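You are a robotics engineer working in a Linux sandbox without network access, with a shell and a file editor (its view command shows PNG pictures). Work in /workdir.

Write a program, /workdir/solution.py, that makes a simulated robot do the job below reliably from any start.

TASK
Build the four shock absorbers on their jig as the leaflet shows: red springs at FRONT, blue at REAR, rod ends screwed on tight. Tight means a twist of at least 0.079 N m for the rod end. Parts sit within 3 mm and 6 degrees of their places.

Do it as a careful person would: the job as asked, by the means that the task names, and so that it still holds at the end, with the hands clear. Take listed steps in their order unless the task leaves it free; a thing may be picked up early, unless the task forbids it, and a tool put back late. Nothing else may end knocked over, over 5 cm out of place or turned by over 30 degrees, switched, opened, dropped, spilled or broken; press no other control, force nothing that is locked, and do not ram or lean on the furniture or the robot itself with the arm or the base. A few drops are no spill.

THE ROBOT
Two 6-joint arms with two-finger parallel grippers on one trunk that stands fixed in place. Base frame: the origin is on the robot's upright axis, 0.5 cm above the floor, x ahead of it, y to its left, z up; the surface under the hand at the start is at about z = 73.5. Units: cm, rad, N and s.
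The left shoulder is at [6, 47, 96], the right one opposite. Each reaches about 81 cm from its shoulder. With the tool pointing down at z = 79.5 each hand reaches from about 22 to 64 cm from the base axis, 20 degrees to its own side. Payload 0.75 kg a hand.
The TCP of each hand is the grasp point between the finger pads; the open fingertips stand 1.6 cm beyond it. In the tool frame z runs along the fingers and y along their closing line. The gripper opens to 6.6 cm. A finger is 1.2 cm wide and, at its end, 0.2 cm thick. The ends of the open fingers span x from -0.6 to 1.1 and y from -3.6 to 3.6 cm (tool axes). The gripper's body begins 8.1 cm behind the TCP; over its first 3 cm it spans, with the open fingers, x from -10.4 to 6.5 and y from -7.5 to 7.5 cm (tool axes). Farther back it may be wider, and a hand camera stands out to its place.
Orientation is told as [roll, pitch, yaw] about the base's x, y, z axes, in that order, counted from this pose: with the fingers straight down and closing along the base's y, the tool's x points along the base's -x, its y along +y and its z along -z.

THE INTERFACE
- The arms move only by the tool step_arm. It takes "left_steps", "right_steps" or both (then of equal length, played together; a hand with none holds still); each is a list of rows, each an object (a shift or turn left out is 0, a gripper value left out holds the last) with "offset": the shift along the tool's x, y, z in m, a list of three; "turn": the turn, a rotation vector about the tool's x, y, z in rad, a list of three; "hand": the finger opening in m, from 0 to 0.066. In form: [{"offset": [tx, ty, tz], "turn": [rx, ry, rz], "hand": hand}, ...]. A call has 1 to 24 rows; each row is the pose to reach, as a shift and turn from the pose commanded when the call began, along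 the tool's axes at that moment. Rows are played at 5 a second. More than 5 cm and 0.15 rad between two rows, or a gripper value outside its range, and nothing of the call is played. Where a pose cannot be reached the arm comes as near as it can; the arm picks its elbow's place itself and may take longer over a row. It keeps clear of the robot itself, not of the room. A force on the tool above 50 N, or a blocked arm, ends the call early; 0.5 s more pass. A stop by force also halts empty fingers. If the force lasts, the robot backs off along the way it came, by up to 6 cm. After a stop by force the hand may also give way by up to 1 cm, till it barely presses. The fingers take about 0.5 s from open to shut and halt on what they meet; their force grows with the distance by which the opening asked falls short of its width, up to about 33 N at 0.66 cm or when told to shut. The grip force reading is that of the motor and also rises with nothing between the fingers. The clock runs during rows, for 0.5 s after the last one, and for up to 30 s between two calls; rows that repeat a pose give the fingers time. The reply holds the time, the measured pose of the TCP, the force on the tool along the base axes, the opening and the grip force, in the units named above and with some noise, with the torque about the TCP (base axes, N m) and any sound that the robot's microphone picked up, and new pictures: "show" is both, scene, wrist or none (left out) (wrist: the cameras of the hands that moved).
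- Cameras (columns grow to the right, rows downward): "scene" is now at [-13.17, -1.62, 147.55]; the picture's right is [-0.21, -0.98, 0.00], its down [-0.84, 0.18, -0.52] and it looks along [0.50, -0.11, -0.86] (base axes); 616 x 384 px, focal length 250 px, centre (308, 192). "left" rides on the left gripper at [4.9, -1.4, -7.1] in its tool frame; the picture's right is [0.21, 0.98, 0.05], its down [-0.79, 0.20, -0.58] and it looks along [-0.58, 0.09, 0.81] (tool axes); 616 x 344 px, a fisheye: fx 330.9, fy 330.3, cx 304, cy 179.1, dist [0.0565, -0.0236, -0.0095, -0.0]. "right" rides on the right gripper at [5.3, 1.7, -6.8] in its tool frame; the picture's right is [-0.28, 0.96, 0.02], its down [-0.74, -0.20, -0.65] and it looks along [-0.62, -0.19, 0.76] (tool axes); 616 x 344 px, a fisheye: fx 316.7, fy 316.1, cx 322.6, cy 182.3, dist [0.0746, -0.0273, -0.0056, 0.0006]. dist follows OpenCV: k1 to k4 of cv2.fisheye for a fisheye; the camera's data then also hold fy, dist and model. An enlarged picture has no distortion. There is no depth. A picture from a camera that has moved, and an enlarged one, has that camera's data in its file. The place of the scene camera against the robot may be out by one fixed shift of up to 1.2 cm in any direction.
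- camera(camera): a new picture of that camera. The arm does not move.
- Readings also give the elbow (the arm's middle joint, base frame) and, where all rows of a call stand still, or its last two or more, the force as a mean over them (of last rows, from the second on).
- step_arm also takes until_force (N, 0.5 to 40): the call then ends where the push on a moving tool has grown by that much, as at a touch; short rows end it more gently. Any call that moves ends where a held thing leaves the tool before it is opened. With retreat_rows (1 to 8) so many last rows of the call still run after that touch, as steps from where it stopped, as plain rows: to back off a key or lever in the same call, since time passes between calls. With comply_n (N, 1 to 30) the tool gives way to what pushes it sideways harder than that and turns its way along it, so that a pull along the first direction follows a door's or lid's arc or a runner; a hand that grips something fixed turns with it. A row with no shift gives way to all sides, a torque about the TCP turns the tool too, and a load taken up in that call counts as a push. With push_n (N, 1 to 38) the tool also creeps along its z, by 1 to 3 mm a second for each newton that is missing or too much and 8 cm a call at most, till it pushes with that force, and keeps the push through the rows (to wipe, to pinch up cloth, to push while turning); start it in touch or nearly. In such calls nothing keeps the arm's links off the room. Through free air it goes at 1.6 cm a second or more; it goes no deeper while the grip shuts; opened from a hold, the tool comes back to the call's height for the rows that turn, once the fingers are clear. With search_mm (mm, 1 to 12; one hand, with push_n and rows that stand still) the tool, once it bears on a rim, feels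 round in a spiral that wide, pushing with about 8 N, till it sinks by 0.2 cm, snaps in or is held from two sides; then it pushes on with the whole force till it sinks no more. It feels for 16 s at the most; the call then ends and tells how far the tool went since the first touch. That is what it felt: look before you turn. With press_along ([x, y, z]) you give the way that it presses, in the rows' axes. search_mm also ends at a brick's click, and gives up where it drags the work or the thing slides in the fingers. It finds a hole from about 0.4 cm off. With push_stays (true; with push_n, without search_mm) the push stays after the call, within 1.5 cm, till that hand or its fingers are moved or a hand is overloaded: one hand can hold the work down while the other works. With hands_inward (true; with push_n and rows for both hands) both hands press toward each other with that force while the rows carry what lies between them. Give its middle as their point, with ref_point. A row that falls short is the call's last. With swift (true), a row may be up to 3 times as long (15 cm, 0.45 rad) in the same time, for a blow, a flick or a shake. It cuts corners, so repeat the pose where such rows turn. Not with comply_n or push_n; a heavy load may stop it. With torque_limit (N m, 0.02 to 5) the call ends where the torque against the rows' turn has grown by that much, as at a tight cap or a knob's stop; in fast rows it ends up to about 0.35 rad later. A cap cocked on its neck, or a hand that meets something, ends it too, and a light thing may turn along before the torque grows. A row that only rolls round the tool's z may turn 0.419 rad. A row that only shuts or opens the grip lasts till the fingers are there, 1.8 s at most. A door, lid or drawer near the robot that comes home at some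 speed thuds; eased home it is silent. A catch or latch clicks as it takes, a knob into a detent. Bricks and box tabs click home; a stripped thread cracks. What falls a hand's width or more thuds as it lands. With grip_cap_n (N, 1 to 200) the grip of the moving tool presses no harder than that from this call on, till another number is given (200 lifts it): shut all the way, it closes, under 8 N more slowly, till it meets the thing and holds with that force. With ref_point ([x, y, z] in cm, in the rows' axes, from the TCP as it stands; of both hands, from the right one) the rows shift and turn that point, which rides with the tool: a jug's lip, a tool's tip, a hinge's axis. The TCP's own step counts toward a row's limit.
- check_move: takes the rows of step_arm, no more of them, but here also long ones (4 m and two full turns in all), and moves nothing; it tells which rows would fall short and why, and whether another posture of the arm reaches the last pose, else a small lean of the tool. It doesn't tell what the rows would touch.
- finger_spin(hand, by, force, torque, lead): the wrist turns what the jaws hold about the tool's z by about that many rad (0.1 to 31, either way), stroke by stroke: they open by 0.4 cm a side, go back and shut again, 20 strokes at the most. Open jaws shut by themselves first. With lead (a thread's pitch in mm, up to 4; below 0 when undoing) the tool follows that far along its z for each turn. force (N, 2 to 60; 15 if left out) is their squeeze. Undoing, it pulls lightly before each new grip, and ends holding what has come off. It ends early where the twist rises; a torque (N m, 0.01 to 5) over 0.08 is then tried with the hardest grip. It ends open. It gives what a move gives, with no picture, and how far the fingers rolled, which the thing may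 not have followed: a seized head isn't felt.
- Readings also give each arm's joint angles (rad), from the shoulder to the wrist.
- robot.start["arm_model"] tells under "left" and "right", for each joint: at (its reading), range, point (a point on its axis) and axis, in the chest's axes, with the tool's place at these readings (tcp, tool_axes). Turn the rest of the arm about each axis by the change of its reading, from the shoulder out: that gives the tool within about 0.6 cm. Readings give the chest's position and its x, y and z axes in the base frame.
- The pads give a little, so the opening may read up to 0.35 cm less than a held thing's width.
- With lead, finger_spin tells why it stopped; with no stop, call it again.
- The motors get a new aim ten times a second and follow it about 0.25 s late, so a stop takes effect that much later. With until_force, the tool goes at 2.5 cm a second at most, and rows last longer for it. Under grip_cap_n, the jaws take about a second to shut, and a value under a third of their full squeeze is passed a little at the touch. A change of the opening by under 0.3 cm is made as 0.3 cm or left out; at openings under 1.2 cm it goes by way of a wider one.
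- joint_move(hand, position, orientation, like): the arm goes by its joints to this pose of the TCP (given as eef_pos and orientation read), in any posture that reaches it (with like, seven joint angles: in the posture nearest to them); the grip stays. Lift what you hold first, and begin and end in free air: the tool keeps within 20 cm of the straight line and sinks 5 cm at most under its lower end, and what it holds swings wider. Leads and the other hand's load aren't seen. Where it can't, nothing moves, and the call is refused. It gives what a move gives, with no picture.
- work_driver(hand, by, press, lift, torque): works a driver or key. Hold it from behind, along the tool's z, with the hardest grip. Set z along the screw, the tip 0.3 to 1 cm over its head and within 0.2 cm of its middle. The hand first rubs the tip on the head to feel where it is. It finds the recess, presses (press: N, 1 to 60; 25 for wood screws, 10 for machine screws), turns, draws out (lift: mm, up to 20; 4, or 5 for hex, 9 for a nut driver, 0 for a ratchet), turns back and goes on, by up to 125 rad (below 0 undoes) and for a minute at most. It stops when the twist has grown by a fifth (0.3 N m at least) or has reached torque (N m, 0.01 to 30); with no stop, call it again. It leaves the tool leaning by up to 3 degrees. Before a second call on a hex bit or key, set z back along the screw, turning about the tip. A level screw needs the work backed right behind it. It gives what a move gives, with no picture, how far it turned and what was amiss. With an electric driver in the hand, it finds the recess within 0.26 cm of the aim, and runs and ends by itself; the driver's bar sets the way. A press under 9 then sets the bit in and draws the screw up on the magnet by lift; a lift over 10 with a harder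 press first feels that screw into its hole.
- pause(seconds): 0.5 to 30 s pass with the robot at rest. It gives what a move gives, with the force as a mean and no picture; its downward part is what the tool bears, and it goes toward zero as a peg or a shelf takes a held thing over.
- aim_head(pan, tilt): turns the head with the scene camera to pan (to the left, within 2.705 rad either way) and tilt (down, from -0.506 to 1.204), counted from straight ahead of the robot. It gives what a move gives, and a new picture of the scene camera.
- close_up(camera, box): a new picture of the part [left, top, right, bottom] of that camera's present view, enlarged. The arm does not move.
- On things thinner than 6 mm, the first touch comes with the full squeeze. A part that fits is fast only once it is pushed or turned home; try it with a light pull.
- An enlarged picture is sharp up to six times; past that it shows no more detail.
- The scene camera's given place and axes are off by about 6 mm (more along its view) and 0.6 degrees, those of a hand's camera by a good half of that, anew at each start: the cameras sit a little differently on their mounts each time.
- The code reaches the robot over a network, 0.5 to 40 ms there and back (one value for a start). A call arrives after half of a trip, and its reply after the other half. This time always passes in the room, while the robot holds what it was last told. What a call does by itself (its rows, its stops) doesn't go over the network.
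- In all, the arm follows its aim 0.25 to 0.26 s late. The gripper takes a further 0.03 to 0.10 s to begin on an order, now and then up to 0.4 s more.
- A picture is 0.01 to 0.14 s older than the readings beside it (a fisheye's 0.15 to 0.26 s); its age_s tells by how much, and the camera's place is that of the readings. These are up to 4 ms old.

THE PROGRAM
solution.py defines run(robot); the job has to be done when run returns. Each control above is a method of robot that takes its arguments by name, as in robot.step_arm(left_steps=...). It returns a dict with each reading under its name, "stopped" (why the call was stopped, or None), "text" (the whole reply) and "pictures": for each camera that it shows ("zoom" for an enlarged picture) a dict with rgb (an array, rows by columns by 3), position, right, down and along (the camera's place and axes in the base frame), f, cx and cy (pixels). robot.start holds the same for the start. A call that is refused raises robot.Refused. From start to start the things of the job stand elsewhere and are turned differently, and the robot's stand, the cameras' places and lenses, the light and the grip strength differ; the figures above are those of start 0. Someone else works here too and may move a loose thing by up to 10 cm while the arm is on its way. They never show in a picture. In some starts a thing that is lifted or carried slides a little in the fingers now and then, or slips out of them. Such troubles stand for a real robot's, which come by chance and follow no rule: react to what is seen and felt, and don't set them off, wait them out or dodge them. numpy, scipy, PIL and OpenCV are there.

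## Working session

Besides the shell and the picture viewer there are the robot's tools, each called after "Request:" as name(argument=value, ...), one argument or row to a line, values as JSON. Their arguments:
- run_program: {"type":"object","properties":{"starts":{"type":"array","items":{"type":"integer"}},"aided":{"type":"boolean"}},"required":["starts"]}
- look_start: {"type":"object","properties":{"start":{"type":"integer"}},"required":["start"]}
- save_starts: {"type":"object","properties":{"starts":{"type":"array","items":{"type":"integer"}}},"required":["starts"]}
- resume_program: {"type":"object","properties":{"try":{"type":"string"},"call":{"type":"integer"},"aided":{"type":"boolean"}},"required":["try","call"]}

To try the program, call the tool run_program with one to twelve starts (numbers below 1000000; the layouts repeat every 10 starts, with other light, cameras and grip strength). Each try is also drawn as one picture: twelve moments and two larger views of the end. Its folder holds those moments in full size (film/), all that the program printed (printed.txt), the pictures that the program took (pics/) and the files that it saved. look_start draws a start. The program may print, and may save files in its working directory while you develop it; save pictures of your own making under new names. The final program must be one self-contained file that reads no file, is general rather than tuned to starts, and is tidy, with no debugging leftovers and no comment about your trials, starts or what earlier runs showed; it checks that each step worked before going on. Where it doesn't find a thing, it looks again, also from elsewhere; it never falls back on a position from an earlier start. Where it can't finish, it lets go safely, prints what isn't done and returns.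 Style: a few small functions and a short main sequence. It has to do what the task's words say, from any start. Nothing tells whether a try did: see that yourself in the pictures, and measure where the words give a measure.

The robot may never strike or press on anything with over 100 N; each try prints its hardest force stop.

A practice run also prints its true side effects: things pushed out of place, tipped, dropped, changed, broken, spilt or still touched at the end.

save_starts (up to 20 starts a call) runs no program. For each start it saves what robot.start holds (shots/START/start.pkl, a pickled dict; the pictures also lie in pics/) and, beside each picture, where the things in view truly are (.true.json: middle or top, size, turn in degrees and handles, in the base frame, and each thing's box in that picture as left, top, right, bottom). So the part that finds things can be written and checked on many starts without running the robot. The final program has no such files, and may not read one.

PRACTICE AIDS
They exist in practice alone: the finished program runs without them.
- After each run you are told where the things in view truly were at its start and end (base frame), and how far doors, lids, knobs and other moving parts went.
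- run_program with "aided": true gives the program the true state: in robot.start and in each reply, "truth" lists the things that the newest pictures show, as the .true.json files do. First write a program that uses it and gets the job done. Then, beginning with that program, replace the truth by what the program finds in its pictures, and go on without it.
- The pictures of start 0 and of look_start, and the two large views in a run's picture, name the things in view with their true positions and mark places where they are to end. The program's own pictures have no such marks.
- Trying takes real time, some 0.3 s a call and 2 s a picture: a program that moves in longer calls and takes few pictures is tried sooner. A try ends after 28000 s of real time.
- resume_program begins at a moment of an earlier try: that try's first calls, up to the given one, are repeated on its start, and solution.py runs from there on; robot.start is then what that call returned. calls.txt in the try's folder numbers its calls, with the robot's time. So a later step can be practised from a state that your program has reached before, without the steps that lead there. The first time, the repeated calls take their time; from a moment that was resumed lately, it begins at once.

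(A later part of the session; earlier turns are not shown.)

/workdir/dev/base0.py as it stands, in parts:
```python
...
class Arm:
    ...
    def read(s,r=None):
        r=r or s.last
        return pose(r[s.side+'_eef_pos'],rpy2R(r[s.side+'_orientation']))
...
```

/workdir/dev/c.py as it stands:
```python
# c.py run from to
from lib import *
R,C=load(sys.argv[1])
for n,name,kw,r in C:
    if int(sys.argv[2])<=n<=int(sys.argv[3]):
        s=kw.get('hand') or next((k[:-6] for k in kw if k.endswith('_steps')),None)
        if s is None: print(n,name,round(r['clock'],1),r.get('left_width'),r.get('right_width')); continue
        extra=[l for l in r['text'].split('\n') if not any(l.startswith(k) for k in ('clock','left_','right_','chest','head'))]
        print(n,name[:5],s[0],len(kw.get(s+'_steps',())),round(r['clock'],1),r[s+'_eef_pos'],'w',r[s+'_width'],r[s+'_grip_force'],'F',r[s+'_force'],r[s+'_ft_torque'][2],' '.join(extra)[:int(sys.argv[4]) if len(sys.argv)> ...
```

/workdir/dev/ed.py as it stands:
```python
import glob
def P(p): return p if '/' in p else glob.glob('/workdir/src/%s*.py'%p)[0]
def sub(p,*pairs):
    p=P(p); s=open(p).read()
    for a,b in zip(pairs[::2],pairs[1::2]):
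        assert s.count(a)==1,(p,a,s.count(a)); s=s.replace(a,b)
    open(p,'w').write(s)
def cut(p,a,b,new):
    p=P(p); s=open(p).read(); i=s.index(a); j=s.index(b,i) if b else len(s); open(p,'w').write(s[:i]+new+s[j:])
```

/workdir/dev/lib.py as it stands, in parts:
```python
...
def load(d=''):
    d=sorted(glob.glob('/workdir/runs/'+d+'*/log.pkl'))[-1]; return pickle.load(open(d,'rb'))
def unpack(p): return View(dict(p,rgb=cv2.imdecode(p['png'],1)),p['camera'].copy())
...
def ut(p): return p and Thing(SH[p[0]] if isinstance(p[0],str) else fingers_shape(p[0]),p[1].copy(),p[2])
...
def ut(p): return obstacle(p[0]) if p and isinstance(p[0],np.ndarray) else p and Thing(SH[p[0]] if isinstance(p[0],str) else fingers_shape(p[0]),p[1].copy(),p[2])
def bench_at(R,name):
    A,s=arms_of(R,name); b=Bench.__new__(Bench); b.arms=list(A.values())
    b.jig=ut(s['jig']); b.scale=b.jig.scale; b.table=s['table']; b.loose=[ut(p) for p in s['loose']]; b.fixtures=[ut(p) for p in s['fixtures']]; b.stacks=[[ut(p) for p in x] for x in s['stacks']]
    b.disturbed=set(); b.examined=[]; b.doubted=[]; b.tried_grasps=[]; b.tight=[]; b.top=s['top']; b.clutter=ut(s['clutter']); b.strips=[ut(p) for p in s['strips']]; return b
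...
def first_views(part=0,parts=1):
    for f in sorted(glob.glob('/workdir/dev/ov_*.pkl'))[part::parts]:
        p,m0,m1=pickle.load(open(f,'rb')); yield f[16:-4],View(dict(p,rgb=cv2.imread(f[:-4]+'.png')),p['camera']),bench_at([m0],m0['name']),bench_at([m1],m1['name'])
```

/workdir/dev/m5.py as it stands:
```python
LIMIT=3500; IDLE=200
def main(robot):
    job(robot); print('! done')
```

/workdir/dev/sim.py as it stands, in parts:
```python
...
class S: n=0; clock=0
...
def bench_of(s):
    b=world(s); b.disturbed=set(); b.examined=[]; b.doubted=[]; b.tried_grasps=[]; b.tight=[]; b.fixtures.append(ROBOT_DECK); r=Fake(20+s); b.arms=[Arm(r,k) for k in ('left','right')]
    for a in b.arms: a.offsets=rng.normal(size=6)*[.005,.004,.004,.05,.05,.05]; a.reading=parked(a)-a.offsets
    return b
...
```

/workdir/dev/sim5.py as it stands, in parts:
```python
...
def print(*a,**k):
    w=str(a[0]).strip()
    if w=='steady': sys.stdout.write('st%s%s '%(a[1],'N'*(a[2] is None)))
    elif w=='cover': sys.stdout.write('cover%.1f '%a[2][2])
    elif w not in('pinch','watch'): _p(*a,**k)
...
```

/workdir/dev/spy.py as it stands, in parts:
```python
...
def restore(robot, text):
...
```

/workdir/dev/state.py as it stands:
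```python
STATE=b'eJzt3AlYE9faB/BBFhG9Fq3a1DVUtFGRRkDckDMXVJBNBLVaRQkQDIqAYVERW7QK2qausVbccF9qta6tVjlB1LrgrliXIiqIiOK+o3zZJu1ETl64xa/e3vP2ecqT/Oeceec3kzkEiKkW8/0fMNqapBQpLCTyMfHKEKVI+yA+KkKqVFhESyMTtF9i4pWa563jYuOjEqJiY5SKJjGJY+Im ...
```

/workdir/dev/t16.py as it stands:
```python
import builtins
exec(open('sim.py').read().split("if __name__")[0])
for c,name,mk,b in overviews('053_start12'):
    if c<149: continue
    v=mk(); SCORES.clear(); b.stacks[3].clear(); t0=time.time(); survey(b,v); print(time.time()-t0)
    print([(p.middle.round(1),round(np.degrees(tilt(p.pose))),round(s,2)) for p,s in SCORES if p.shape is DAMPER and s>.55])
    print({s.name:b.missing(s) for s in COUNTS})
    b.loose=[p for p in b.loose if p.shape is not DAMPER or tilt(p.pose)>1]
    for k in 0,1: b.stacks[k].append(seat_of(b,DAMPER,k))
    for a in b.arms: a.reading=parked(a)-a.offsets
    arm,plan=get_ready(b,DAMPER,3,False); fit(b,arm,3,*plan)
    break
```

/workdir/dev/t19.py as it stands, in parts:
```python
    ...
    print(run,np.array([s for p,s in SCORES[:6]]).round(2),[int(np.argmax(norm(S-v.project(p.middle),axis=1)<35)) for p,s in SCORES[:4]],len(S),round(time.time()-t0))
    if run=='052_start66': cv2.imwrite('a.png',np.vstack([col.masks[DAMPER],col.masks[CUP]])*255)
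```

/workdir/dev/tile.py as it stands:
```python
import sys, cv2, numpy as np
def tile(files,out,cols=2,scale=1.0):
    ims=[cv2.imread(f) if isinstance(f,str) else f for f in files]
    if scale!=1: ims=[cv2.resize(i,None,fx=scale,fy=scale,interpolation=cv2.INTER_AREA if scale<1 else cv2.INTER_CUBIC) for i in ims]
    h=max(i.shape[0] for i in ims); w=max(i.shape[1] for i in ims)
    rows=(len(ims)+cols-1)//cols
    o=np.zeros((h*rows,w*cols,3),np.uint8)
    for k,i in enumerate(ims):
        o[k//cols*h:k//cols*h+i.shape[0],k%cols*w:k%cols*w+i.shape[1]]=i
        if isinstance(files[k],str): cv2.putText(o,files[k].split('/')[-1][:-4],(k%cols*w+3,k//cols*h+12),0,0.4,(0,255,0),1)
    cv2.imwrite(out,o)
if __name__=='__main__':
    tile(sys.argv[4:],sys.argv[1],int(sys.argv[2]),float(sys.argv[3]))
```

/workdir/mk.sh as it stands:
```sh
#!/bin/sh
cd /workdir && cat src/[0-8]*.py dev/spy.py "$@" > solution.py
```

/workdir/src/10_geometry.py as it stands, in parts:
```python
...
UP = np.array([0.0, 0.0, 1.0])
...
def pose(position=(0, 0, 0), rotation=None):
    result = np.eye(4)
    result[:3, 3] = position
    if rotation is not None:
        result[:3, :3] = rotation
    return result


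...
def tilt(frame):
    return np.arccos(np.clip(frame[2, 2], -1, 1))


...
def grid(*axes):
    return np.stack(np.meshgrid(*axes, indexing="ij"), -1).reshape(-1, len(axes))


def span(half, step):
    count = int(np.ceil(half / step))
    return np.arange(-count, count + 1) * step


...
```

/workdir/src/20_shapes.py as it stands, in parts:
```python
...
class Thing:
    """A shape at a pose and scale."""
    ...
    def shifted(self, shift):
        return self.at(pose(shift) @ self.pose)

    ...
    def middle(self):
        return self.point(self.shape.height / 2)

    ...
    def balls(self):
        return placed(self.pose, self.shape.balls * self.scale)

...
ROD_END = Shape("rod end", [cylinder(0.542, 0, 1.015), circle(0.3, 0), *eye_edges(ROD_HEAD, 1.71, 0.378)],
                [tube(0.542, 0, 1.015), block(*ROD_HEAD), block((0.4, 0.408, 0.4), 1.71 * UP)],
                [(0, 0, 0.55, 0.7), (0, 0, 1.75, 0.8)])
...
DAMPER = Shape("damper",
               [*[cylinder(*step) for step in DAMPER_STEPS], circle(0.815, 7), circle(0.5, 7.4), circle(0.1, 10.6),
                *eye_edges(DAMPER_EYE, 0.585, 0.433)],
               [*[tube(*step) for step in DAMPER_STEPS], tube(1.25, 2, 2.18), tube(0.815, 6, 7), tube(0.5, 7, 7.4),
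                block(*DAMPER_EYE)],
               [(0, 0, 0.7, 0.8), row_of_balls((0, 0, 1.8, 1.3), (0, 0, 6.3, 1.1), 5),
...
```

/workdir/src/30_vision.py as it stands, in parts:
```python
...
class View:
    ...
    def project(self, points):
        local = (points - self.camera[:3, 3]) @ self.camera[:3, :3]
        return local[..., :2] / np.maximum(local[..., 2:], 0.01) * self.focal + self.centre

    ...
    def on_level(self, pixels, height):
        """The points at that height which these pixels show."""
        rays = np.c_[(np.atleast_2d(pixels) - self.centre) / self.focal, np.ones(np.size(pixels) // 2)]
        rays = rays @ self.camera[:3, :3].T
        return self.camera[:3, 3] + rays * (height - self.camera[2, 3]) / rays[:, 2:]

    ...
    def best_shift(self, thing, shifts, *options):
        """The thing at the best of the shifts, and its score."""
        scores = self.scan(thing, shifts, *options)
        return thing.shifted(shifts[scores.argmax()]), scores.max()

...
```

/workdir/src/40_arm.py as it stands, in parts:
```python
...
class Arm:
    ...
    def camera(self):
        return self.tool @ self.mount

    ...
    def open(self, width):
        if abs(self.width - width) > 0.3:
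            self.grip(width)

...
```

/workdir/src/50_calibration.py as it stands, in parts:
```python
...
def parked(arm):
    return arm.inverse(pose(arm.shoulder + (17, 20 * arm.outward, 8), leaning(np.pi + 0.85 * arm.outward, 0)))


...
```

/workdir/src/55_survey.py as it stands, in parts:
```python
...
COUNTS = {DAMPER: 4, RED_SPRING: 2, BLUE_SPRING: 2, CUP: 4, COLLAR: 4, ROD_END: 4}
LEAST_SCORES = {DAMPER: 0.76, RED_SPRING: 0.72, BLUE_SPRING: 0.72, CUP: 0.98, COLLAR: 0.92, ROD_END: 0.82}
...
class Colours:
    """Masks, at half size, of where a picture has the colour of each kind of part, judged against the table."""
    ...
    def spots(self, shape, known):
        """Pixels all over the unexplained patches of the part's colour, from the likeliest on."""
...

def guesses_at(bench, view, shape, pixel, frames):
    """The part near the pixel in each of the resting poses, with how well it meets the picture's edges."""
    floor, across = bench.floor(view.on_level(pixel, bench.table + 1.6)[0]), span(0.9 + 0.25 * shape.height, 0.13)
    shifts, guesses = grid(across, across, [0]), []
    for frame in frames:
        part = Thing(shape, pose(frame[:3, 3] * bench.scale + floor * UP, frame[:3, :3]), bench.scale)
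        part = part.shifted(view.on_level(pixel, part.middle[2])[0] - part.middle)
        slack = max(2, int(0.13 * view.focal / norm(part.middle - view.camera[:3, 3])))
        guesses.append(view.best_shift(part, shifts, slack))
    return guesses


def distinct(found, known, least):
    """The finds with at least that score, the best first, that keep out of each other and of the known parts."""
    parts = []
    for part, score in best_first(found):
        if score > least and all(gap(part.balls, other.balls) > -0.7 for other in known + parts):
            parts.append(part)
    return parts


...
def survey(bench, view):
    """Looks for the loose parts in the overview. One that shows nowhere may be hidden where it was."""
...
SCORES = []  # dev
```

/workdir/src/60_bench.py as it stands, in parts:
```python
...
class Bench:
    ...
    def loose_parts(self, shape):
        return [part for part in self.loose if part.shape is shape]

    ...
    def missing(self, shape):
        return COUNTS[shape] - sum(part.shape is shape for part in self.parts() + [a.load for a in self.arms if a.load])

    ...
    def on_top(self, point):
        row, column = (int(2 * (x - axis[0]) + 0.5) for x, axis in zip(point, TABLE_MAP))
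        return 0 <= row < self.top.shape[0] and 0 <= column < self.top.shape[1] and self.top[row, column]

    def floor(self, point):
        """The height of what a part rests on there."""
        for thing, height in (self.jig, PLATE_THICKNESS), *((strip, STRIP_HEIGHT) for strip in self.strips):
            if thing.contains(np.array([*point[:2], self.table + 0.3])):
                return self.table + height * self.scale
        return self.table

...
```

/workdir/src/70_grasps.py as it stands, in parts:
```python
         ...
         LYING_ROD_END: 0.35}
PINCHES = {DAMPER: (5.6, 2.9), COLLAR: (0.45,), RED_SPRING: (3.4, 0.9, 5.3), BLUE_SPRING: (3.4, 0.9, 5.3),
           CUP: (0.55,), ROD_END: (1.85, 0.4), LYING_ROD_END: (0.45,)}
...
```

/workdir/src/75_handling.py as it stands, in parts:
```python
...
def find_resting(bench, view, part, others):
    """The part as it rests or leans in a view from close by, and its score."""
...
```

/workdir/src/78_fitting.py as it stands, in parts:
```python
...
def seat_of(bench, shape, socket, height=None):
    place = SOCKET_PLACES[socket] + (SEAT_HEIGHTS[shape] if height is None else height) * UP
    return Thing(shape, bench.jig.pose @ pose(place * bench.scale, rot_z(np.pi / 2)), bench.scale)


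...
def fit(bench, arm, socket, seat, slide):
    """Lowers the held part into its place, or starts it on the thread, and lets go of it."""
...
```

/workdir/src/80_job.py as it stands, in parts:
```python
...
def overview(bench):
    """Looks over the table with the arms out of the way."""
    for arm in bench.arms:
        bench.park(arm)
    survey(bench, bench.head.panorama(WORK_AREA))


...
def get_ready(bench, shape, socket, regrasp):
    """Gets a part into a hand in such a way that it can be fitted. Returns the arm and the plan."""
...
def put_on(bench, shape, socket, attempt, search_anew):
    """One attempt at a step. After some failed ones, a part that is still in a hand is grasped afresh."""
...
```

```bash
cd /workdir/dev; cat > t20.py <<'EOF'
from lib import *
ims=[]
for run,v,b,b2 in first_views():
    if run[:3]=='053': continue
    im=cv2.resize(b2.top[::-1,::-1].astype(np.uint8)*200,None,fx=1.3,fy=1.3); im=np.dstack([im]*3); cv2.putText(im,run,(3,14),0,.5,(255,0,255),1); ims.append(im)
    if run=='052_start66':
        col=Colours(v); b.top=b2.top; pix=v.project(np.array([53.2,31.8,79.3])); print(pix,[(p,v.on_level(p,b.table+2)[0],b.on_top(v.on_level(p,b.table+2)[0])) for p in col.spots(DAMPER,[]) if norm(p-pix)<100])
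        o=(pix/2).astype(int); M=cv2.resize(col.masks[DAMPER][o[1]-47:o[1]+47,o[0]-88:o[0]+88]*255,im.shape[1::-1]); ims.append(np.dstack([M]*3))
tile(ims,'a.png',4)
EOF
timeout 300 python3 t20.py
```

```text
[636.196 387.668] [(array([648, 408]), array([54.506, 32.342, 75.726]), np.True_), (array([700, 448]), array([50.572, 28.266, 75.726]), np.True_)]
```

View /workdir/dev/a.png

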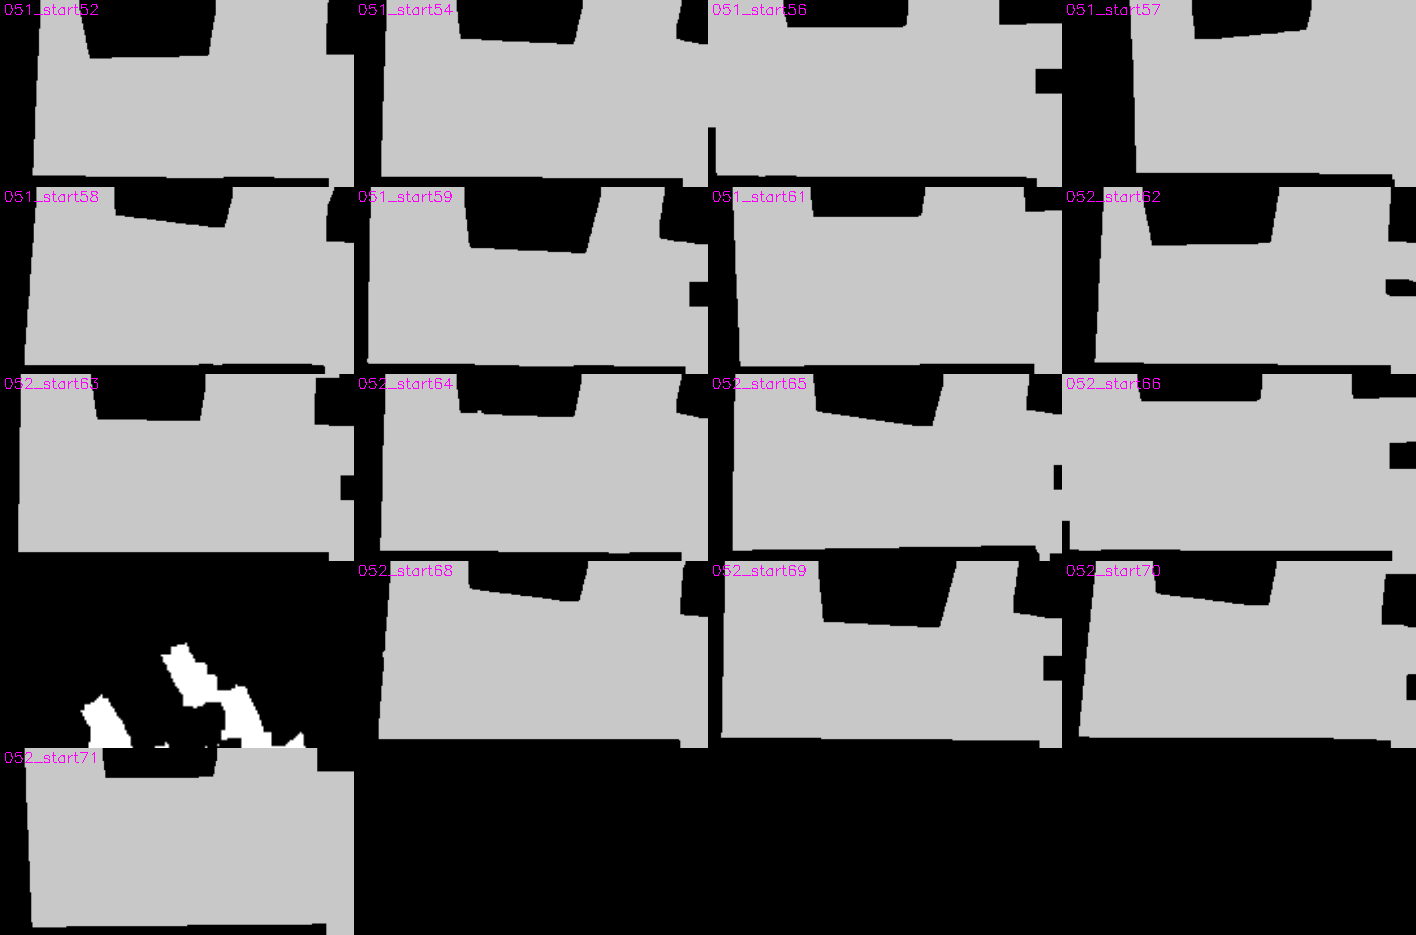

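```bash
cd /workdir/dev; python3 - <<'EOF'
from ed import *
cut('55','def guesses_at(','def distinct(','''def guesses_at(bench, view, shape, pixel, frames):
    """The part in each of the resting poses, placed over the pixel, with how well it meets the picture's edges."""
    point, across = view.on_level(pixel, bench.table + 1.6)[0], span(0.9 + 0.25 * shape.height, 0.13)
    ray, shifts, guesses = point - view.camera[:3, 3], grid(across, across, [0]), []
    square_to_ray = np.linalg.svd(ray[None])[2][1:].T
    for frame in frames:
        part = Thing(shape, pose(frame[:3, 3] * bench.scale + bench.floor(point) * UP, frame[:3, :3]), bench.scale)
        part = part.shifted(view.on_level(pixel, part.middle[2])[0] - part.middle)
        beside = cdist(shifts @ square_to_ray, (point - part.balls[:, :3]) @ square_to_ray) - part.balls[:, 3]
        guesses.append(view.best_shift(part, shifts[beside.min(1) < 0.8], max(2, int(0.13 * view.focal / norm(ray)))))
    return guesses


''')
EOF
cat > t19.py <<'EOF'
from lib import *
import builtins
for run,v,b,b2 in first_views(int(sys.argv[1]),2):
    b.top=b2.top; b.strips=b2.strips; SCORES.clear(); t0=time.time(); survey(b,v); S=dict(SCORES)
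    print(run,{s.name:b.missing(s) for s in COUNTS if b.missing(s)},[(p.shape.name,p.middle.round(1)) for p in b2.loose if min(norm(p.middle-q.middle) for q in b.loose_parts(p.shape))>.5 and p.middle[0]>47],np.array([min(S.get(p,9) for p in b.loose_parts(s))-LEAST_SCORES[s] for s in COUNTS]).round(2),[p.shape.name for p in b.loose if np.sin(tilt(p.pose))>.3 and p.shape is not ROD_END],round(time.time()-t0),flush=True)
EOF
export OMP_NUM_THREADS=1 OPENBLAS_NUM_THREADS=1; timeout 300 python3 t19.py 0 >o1.txt & timeout 300 python3 t19.py 1 > o2.txt; wait; sort o1.txt o2.txt | grep -v ^strip;  timeout 200 python3 t16.py
```

```text
051_start52 {} [] [0.14 0.32 0.28 0.26 0.17 0.19] [] 4
051_start54 {} [] [0.28 0.35 0.32 0.33 0.27 0.22] [] 6
051_start56 {} [] [0.21 0.25 0.27 0.37 0.21 0.35] [] 5
051_start57 {} [] [0.1  0.25 0.26 0.28 0.17 0.3 ] [] 4
051_start58 {} [] [0.11 0.28 0.29 0.34 0.18 0.39] [] 5
051_start59 {} [] [0.16 0.31 0.3  0.27 0.24 0.42] [] 3
051_start61 {} [] [0.14 0.36 0.25 0.3  0.19 0.37] [] 4
052_start62 {} [] [0.12 0.33 0.27 0.27 0.16 0.17] [] 3
052_start63 {} [] [0.17 0.28 0.29 0.27 0.27 0.36] [] 3
052_start64 {} [] [0.23 0.27 0.22 0.25 0.24 0.18] [] 5
052_start65 {} [] [0.11 0.32 0.23 0.32 0.22 0.33] [] 4
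052_start66 {} [] [0.1  0.25 0.29 0.27 0.29 0.3 ] [] 3
052_start68 {} [] [0.17 0.28 0.29 0.31 0.23 0.34] [] 3
052_start69 {} [] [0.22 0.28 0.29 0.35 0.21 0.41] [] 5
052_start70 {} [] [0.18 0.33 0.32 0.36 0.26 0.36] [] 6
052_start71 {} [] [0.21 0.33 0.26 0.17 0.27 0.32] [] 4
053_start11 {} [] [0.08 0.32 0.21 0.22 0.19 0.16] [] 3
053_start12 {} [] [0.13 0.29 0.23 0.22 0.2  0.12] [] 3
053_start17 {} [] [0.15 0.31 0.13 0.31 0.16 0.3 ] [] 4
053_start47 {} [] [0.16 0.31 0.27 0.33 0.19 0.33] [] 3
053_start52 {} [] [0.14 0.31 0.28 0.25 0.15 0.17] [] 3
053_start57 {} [] [0.1  0.23 0.26 0.27 0.18 0.33] [] 4
053_start61 {} [] [0.13 0.35 0.26 0.31 0.19 0.37] [] 4
053_start67 {} [] [0.09 0.26 0.17 0.29 0.11 0.29] [] 6
053_start7 {} [] [0.17 0.31 0.24 0.23 0.14 0.29] [] 3
23.914369583129883 [(array([32.5, 20.8, 80. ]), 1, np.float64(0.56)), (array([ 64. , -32.1,  80. ]), 1, np.float64(0.55)), (array([ 66.7, -32.8,  75.5]), 93, np.float64(0.84)), (array([ 37.4, -33.6,  76.4]), 93, np.float64(0.63)), (array([ 37.4, -42.9,  76.4]), 94, np.float64(0.58)), (array([ 58.6, -79.6,  75.5]), 94, np.float64(0.57))] {'damper': 0, 'red spring': 0, 'blue spring': 0, 'cup': 0, 'collar': 0, 'rod end': 0} f1.96 R2.9/54 p0.12 
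```

```bash
cd /workdir; cat > dev/m6.py <<'EOF'
LIMIT=240; IDLE=100
def main(robot):
    b = restore(robot, STATE); b.stacks[3].clear()
    overview(b); print('!', [(p.middle, np.degrees(tilt(p.pose)).round()) for p in b.loose_parts(DAMPER)])
    up = [p for p in b.loose_parts(DAMPER) if tilt(p.pose) < 1]; b.fixtures += up; b.loose = [p for p in b.loose if p not in up]
    put_on(b, DAMPER, 3, 4, False); print('! done')
EOF
./mk.sh dev/state.py dev/m6.py; cd dev; cat > t21.py <<'EOF'
from lib import *
for run in ('052_start62','052_start63','052_start64','052_start66','052_start68','052_start69','052_start70','052_start71'):
    R,_=load(run); b=bench_at(R,'rod end 1 try 0'); out=[]
    for r in [r for r in R if r['tag']=='examine'][:4]:
        f,s=find_resting(b,unpack(r['view']),ut(r['thing']),[]); o=ut(r['found']); out.append((round(float(norm(f.middle-o.middle)),2),round(np.degrees(tilt(inv(f.pose)@o.pose))),round(float(s-r['share']),2)))
    print(run,out,flush=True)
EOF
export OMP_NUM_THREADS=1 OPENBLAS_NUM_THREADS=1; (timeout 400 python3 t21.py > o1.txt 2>&1 &)
```

```text
(no output)
```

Request:
resume_program(
  try="053_start12",
  call=149,
  aided=true,
)

```text
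start 12: the program ran to its end; ended at 316 s after 75 calls; force stops 0; side effects: none; picture: runs/055_start12/film.png
truly, at the start (base frame, cm): damper middle [34.8, 21.8, 80.0], turned -41.0 degrees; preload collar middle [55.4, -16.7, 74.7], turned -168.0 degrees; red coil spring middle [46.7, 13.3, 77.1], turned -40.0 degrees; yellow spring cup middle [38.0, -18.3, 74.9], turned 67.0 degrees; damper middle [40.5, 19.9, 80.0], turned 45.0 degrees; preload collar middle [30.2, -30.5, 74.7], turned -161.0 degrees; red coil spring middle [56.4, -4.1, 77.1], turned 115.0 degrees; yellow spring cup middle [56.6, -21.5, 74.9], turned -149.0 degrees; damper middle [32.9, 16.1, 80.0], turned -117.0 degrees; preload collar middle [52.1, -43.7, 74.7], turned -114.0 degrees; blue coil spring middle [60.9, 24.9, 77.1], turned 83.0 degrees; yellow spring cup middle [67.2, -27.7, 74.9], turned 107.0 degrees; damper middle [38.6, 14.2, 80.0], turned 31.0 degrees; preload collar middle [58.4, -49.0, 74.7], turned 88.0 degrees; blue coil spring middle [53.0, 16.7, 77.1], turned -101.0 degrees; yellow spring cup middle [67.0, -35.5, 74.9], turned 114.0 degrees
truly, at the end (base frame, cm): damper middle [34.8, 21.8, 80.0], turned -42.0 degrees; preload collar middle [55.4, -16.7, 74.7], turned -168.0 degrees; red coil spring middle [46.7, 13.3, 77.1], turned -40.0 degrees; yellow spring cup middle [38.0, -18.3, 74.9], turned 67.0 degrees; damper middle [40.6, 19.8, 80.0], turned 44.0 degrees; preload collar middle [30.2, -30.5, 74.7], turned -161.0 degrees; red coil spring middle [56.4, -4.1, 77.1], turned 115.0 degrees; yellow spring cup middle [56.6, -21.5, 74.9], turned -149.0 degrees; damper middle [55.0, -26.8, 75.3], turned -152.0 degrees; preload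 collar middle [52.1, -43.7, 74.7], turned -114.0 degrees; blue coil spring middle [60.9, 24.9, 77.1], turned 83.0 degrees; yellow spring cup middle [67.2, -27.7, 74.9], turned 107.0 degrees; damper middle [48.3, -11.8, 80.1], turned 88.0 degrees; preload collar middle [58.4, -49.0, 74.7], turned 88.0 degrees; blue coil spring middle [53.0, 16.7, 77.1], turned -101.0 degrees; rod end middle [39.1, -29.8, 75.4], turned 171.0 degrees
! [(array([40.83, 19.4 , 80.03]), np.float64(0.0)), (array([35.11, 21.36, 80.03]), np.float64(0.0)), (array([ 66.7 , -32.82,  75.48]), np.float64(93.0))] @ 163 
!  line 651, in grip
    self.play([{"hand": width / 100}] * 2, self.aim, **options)
    ~~~~~~~~~^^^^^^^^^^^^^^^^^^^^^^^^^^^^^^^^^^^^^^^^^^^^^^^^^^
  File "solution.py", line 610, in play
    self.finish(aim)
    ~~~~~~~~~~~^^^^^
  File "solution.py", line 602, in finish
    raise Setback(f"the {self.side} arm was stopped: {self.reply['stopped']}")
<run_path>.Setback: the left arm was stopped: stopped in row 1 (right hand): the held thing left the tool; the commanded pose is now the measured one
 @ 222 ready damper 3
real time 136 cpu 47 sim 316 @ 222 ready damper 3
```

```bash
cd /workdir/dev; cat o1.txt; cut -c1-180 ../runs/055_start12/log.txt | head -40
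```

```text
052_start62 [(0.0, 0, -0.01), (0.0, 0, -0.0), (0.0, 0, 0.0), (0.0, 0, -0.01)]
052_start63 [(0.0, 0, -0.0), (0.03, 0, 0.0), (0.01, 0, 0.0), (0.04, 1, -0.01)]
052_start64 [(0.0, 0, -0.01), (0.0, 0, 0.0), (0.0, 0, 0.0), (0.0, 0, -0.0)]
052_start66 [(0.01, 0, 0.0), (0.0, 0, -0.0), (0.0, 0, 0.0), (0.0, 0, -0.0)]
052_start68 [(0.0, 0, -0.01), (0.0, 0, -0.0), (0.0, 0, -0.0), (0.02, 0, -0.0)]
052_start69 [(0.0, 0, -0.0), (0.01, 0, -0.0), (0.0, 0, 0.0), (0.02, 0, -0.0)]
052_start70 [(0.0, 0, -0.0), (0.01, 0, -0.0), (0.01, 0, -0.01), (0.0, 0, -0.01)]
052_start71 [(0.0, 0, -0.0), (0.0, 0, 0.0), (0.0, 0, -0.01), (0.01, 0, -0.01)]
! [(array([40.83, 19.4 , 80.03]), np.float64(0.0)), (array([35.11, 21.36, 80.03]), np.float64(0.0)), (array([ 66.7 , -32.82,  75.48]), np.float64(93.0))]
fetch damper 1.95
take right damper [75. 54.] 2.9 [ 66.85 -32.93  75.33] off [ 0.16 -0.12 -0.15] miss [-0.05 -0.02 -0.02] 2.31 q2 0.62 170
  load moved [-0.01  0.13 -0.01] 3.0 0.49 180
  eye 35.0 0.82 181
  plan right 3 9.16 1.03
  hand over 2.34
take left damper [210.  43.] 5.6 [34.02 -1.86 92.17] off [-0.05  0.07 -0.15] miss [ 0.04  0.01 -0.07] 1.75 q2 1.38 193
  plan left 3 inf 1.03
  hand over 2.26
take right damper [210. -52.] 2.9 [33.83 -3.39 89.58] off [ 0.01 -0.13  0.  ] miss [ 0.03 -0.02  0.04] 2.31 q2 1.28 213
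  plan right 3 0.52 1.03
-- ready damper 3 call 216 t 305
!  line 651, in grip
    self.play([{"hand": width / 100}] * 2, self.aim, **options)
    ~~~~~~~~~^^^^^^^^^^^^^^^^^^^^^^^^^^^^^^^^^^^^^^^^^^^^^^^^^^
  File "solution.py", line 610, in play
    self.finish(aim)
    ~~~~~~~~~~~^^^^^
  File "solution.py", line 602, in finish
    raise Setback(f"the {self.side} arm was stopped: {self.reply['stopped']}")
<run_path>.Setback: the left arm was stopped: stopped in row 1 (right hand): the held thing left the tool; the commanded pose is now the measured one

real time 136 cpu 47 sim 316
```

```bash
cd /workdir/dev; grep -h "^take .* damper .*\] 2.9 " ../runs/05[1-5]*/log.txt | sed 's/\[ */[/g; s/ *\]/]/g' | awk '{w=$(NF-3); print $5, w, $(NF-4), $(NF-8)}' | tr -d ']' | sort -n | awk '{printf "%s %s(%s,%s); ", $1,$2,$3,$4}'; echo; python3 c.py 055_start12 212 222 100;  grep -h "^take .* damper .*\] 5.6 " ../runs/05[1-5]*/log.txt | wc -l
```

```text
-52. 2.31(0.04,0.); 9. 1.85(0.01,-0.19); 17. 1.73(0.06,-0.08); 17. 1.74(-0.01,-0.05); 17. 1.74(0.18,-0.14); 17. 1.75(-0.01,-0.14); 26. 1.97(0.,-0.12); 26. 1.97(0.01,-0.16); 26. 1.98(-0.01,-0.2); 26. 1.98(-0.04,-0.16); 26. 1.98(0.,-0.13); 26. 1.98(0.01,-0.17); 26. 1.98(0.05,-0.18); 26. 1.98(0.07,-0.11); 26. 1.99(-0.05,-0.11); 26. 1.99(0.08,-0.12); 26. 2.01(-0.02,-0.15); 26. 2.01(0.,-0.16); 26. 2.04(-0.03,-0.19); 26. 2.04(0.02,-0.19); 29. 1.76(-0.01,-0.07); 29. 1.76(0.07,-0.09); 29. 1.97(-0.26,-0.16); 29. 2.01(-0.09,-0.18); 37. 1.72(0.02,-0.04); 37. 1.72(0.02,-0.14); 37. 1.73(-0.08,-0.07); 37. 1.73(0.2,-0.12); 37. 1.76(0.16,-0.16); 37. 2.28(-0.13,-0.16); 54. 1.73(-0.07,-0.1); 54. 1.73(0.04,-0.12); 54. 2.31(-0.02,-0.15); 57. 1.83(0.03,-0.31); 60. 1.71(-0.04,0.1); 60. 1.73(0.04,0.14); 60. 1.74(-0.07,-0.01); 60. 1.75(-0.04,-0.07); 60.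 1.75(0.08,-0.05); 60. 1.81(0.02,-0.09); 60. 1.83(0.03,-0.09); 60. 1.84(0.01,-0.06); 60. 1.84(0.09,-0.07); 60. 1.85(-0.05,0.02); 60. 1.98(-0.03,-0.05); 60. 2.03(0.06,-0.03); 60. 2.23(-0.07,0.13); 60. 2.38(-0.02,-0.07); 60. 2.38(-0.05,-0.08); 63. 1.73(0.05,-0.05); 63. 1.74(0.01,-0.15); 63. 1.83(-0.07,-0.36); 69. 1.74(-0.06,0.13); 69. 1.81(0.1,-0.11); 69. 1.83(-0.05,-0.05); 69. 1.85(0.01,0.04); 69. 2.01(0.05,-0.03); 69. 2.03(-0.07,-0.02); 77. 1.74(0.05,-0.07); 86. 1.83(-0.01,0.04); 86. 1.98(-0.01,0.08); 86. 1.98(0.02,0.07); 86. 1.98(0.05,0.08); 86. 1.98(0.1,0.02); 112. 2.58(-0.07,-0.03); 146. 2.24(0.08,0.09); 
212 step_ r 3 300.8 [33.1, -4.93, 89.0] w 3.21 0.2 F [0.3, 1.0, 3.4] -0.01 right joints allow a turn about the tool's z of: [0.349, -5.76]
213 step_ r 2 301.9 [33.05, -4.92, 88.91] w 2.31 33.1 F [-3.4, -1.4, 2.3] 0.1 right joints allow a turn about the tool's z of: [0.349, -5.76]
214 step_ l 2 302.8 [33.28, -1.96, 89.09] w 3.15 0.0 F [-1.1, -0.3, 4.6] 0.09 left joints allow a turn about the tool's z of: [3.665, -2.269]
215 step_ l 8 304.9 [34.86, 4.71, 89.95] w 3.15 0.0 F [8.8, -7.5, -7.9] 0.33 left joints allow a turn about the tool's z of: [3.665, -2.269]
217 joint l 0 307.2 [35.52, 4.44, 95.16] w 3.15 0.1 F [1.8, -0.6, -6.3] -0.28 
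218 joint l 0 309.4 [58.46, 55.78, 101.69] w 3.15 0.1 F [12.8, 0.5, -2.7] -0.21 
219 joint l 0 311.7 [22.0, 67.15, 103.99] w 3.15 0.0 F [6.6, 5.9, 2.8] -0.01 
220 joint r 0 314.0 [48.9, -19.22, 88.67] w 2.31 32.5 F [-16.9, -3.0, 0.9] -0.16 
221 joint r 0 314.8 [48.99, -19.41, 82.42] w 2.3 0.0 F [-0.8, 0.0, 3.0] 0.24 
222 step_ l 2 315.8 [21.93, 67.08, 104.05] w 6.54 0.1 F [1.6, -1.2, 0.8] 0.02 left joints allow a turn about the tool's z of: [2.967, -2.967] stopped in row 1 (right hand): the h
70
```

```bash
cd /workdir/dev; python3 - <<'EOF'
from ed import *
sub('70','DAMPER: (5.6, 2.9)','DAMPER: (5.9, 3.25)')
EOF
cat > sim6.py <<'EOF'
exec(open('sim.py').read().split("if __name__")[0])
for s in map(int,sys.argv[1:]):
    b=bench_of(s); print('\n==',s)
    for k in (1,2,0,3):
        try: arm,plan=get_ready(b,DAMPER,k,False); fit(b,arm,k,*plan)
        except Setback as e:
            print('FAIL',str(e)[:40])
            for a in b.arms: a.load=None; a.reading=parked(a)-a.offsets
            b.stacks[k].append(seat_of(b,DAMPER,k))
        print('|')
EOF
export OMP_NUM_THREADS=1 OPENBLAS_NUM_THREADS=1; timeout 250 python3 sim6.py 0 2 4 6 8 >o1.txt 2>&1 & timeout 250 python3 sim6.py 1 3 5 7 9 > o2.txt 2>&1; wait; cat o1.txt o2.txt
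```

```text
== 0 f1.25 L5.9/34 p0.12 | f2.0 L5.9/34 p0.41 | f0.42 L3.25/17 p2.08 h3.06 R3.25/112 pinf h0.9 L5.9/17 p0.12 | f2.29 L5.9/43 pinf h1.43 R3.25/69 p0.57 | 
== 2 f0.83 R5.9/37 p0.12 | f0.37 R3.25/37 p0.12 | f1.04 L5.9/26 p7.31 h2.46 R3.25/69 p2.02 | f1.34 R5.9/54 p0.12 | 
== 4 f1.42 L5.9/34 p0.12 | f2.17 L5.9/43 p0.5 | f0.83 L5.9/26 p5.79 h1.63 R3.25/69 p0.12 | f2.29 L5.9/43 pinf h1.08 R3.25/69 p0.12 | 
== 6 f1.25 L5.9/34 pinf h1.19 R3.25/69 p0.17 | f2.08 L5.9/34 p0.36 | f0.38 L3.25/17 p1.1 h3.01 R3.25/112 pinf h0.9 L5.9/17 p0.12 | f2.29 L5.9/43 pinf h1.7 R3.25/69 p0.13   watch [ 0.6   0.15 32.  ] | 
== 8 f1.24 R3.25/60 p0.24 | f2.2 L5.9/43 pinf h1.89 R3.25/60 p0.12 | f1.12 L5.9/34 p0.12 | f2.29 L5.9/43 pinf h2.28 R3.25/60 p0.12 | 
== 1 f1.28 R5.9/34 p0.61 | f1.08 R3.25/60 pinf h3.65 L5.9/52 pinf h2.49 R3.25/69 p0.12 | f1.29 L5.9/34 pinf h1.34 R3.25/69 p0.12 | f1.0 R5.9/37 p0.12 | 
== 3 f1.01 L5.9/26 pinf h2.24 R3.25/60 p0.18 | f0.44 R3.25/37 p0.12 | f0.19 L3.25/17 p0.19 | f1.36 R5.9/54 p0.12 | 
== 5 f1.13 R5.9/34 p0.19 | f0.98 R3.25/60 pinf h3.73 L5.9/52 p2.62 h2.66 R3.25/86 pinf h1.04 L5.9/52 p0.16 | f0.95 L5.9/26 p0.65   watch [-0.8   0.45 24.  ] | f1.05 R3.25/46 p0.12 | 
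== 7 f0.09 R3.25/26 p0.0   watch [-0.8  0.  24. ] | f0.16 R3.25/17 p0.13 | f0.83 R5.9/26 p0.15 | f0.57 R3.25/26 p0.12   watch [-0.6  0.  32. ] | 
== 9 f1.0 L5.9/26 p0.3 | f1.81 L5.9/34 pinf h1.55 R3.25/69 p0.45 | f0.33 L3.25/17 p0.2 | f2.29 L5.9/43 pinf h1.37 R3.25/69 p0.56 | 
```

```bash
cd /workdir; rm -rf dev/bak_056; cp -r src dev/bak_056; sed -i 's/LIMIT=3500/LIMIT=4000/' dev/m5.py; ./mk.sh dev/m5.py; python3 -c "import ast;ast.parse(open('solution.py').read())"; df -h /workdir | tail -1
```

```text
/dev/vda        252G   18G   64G  23% /
```

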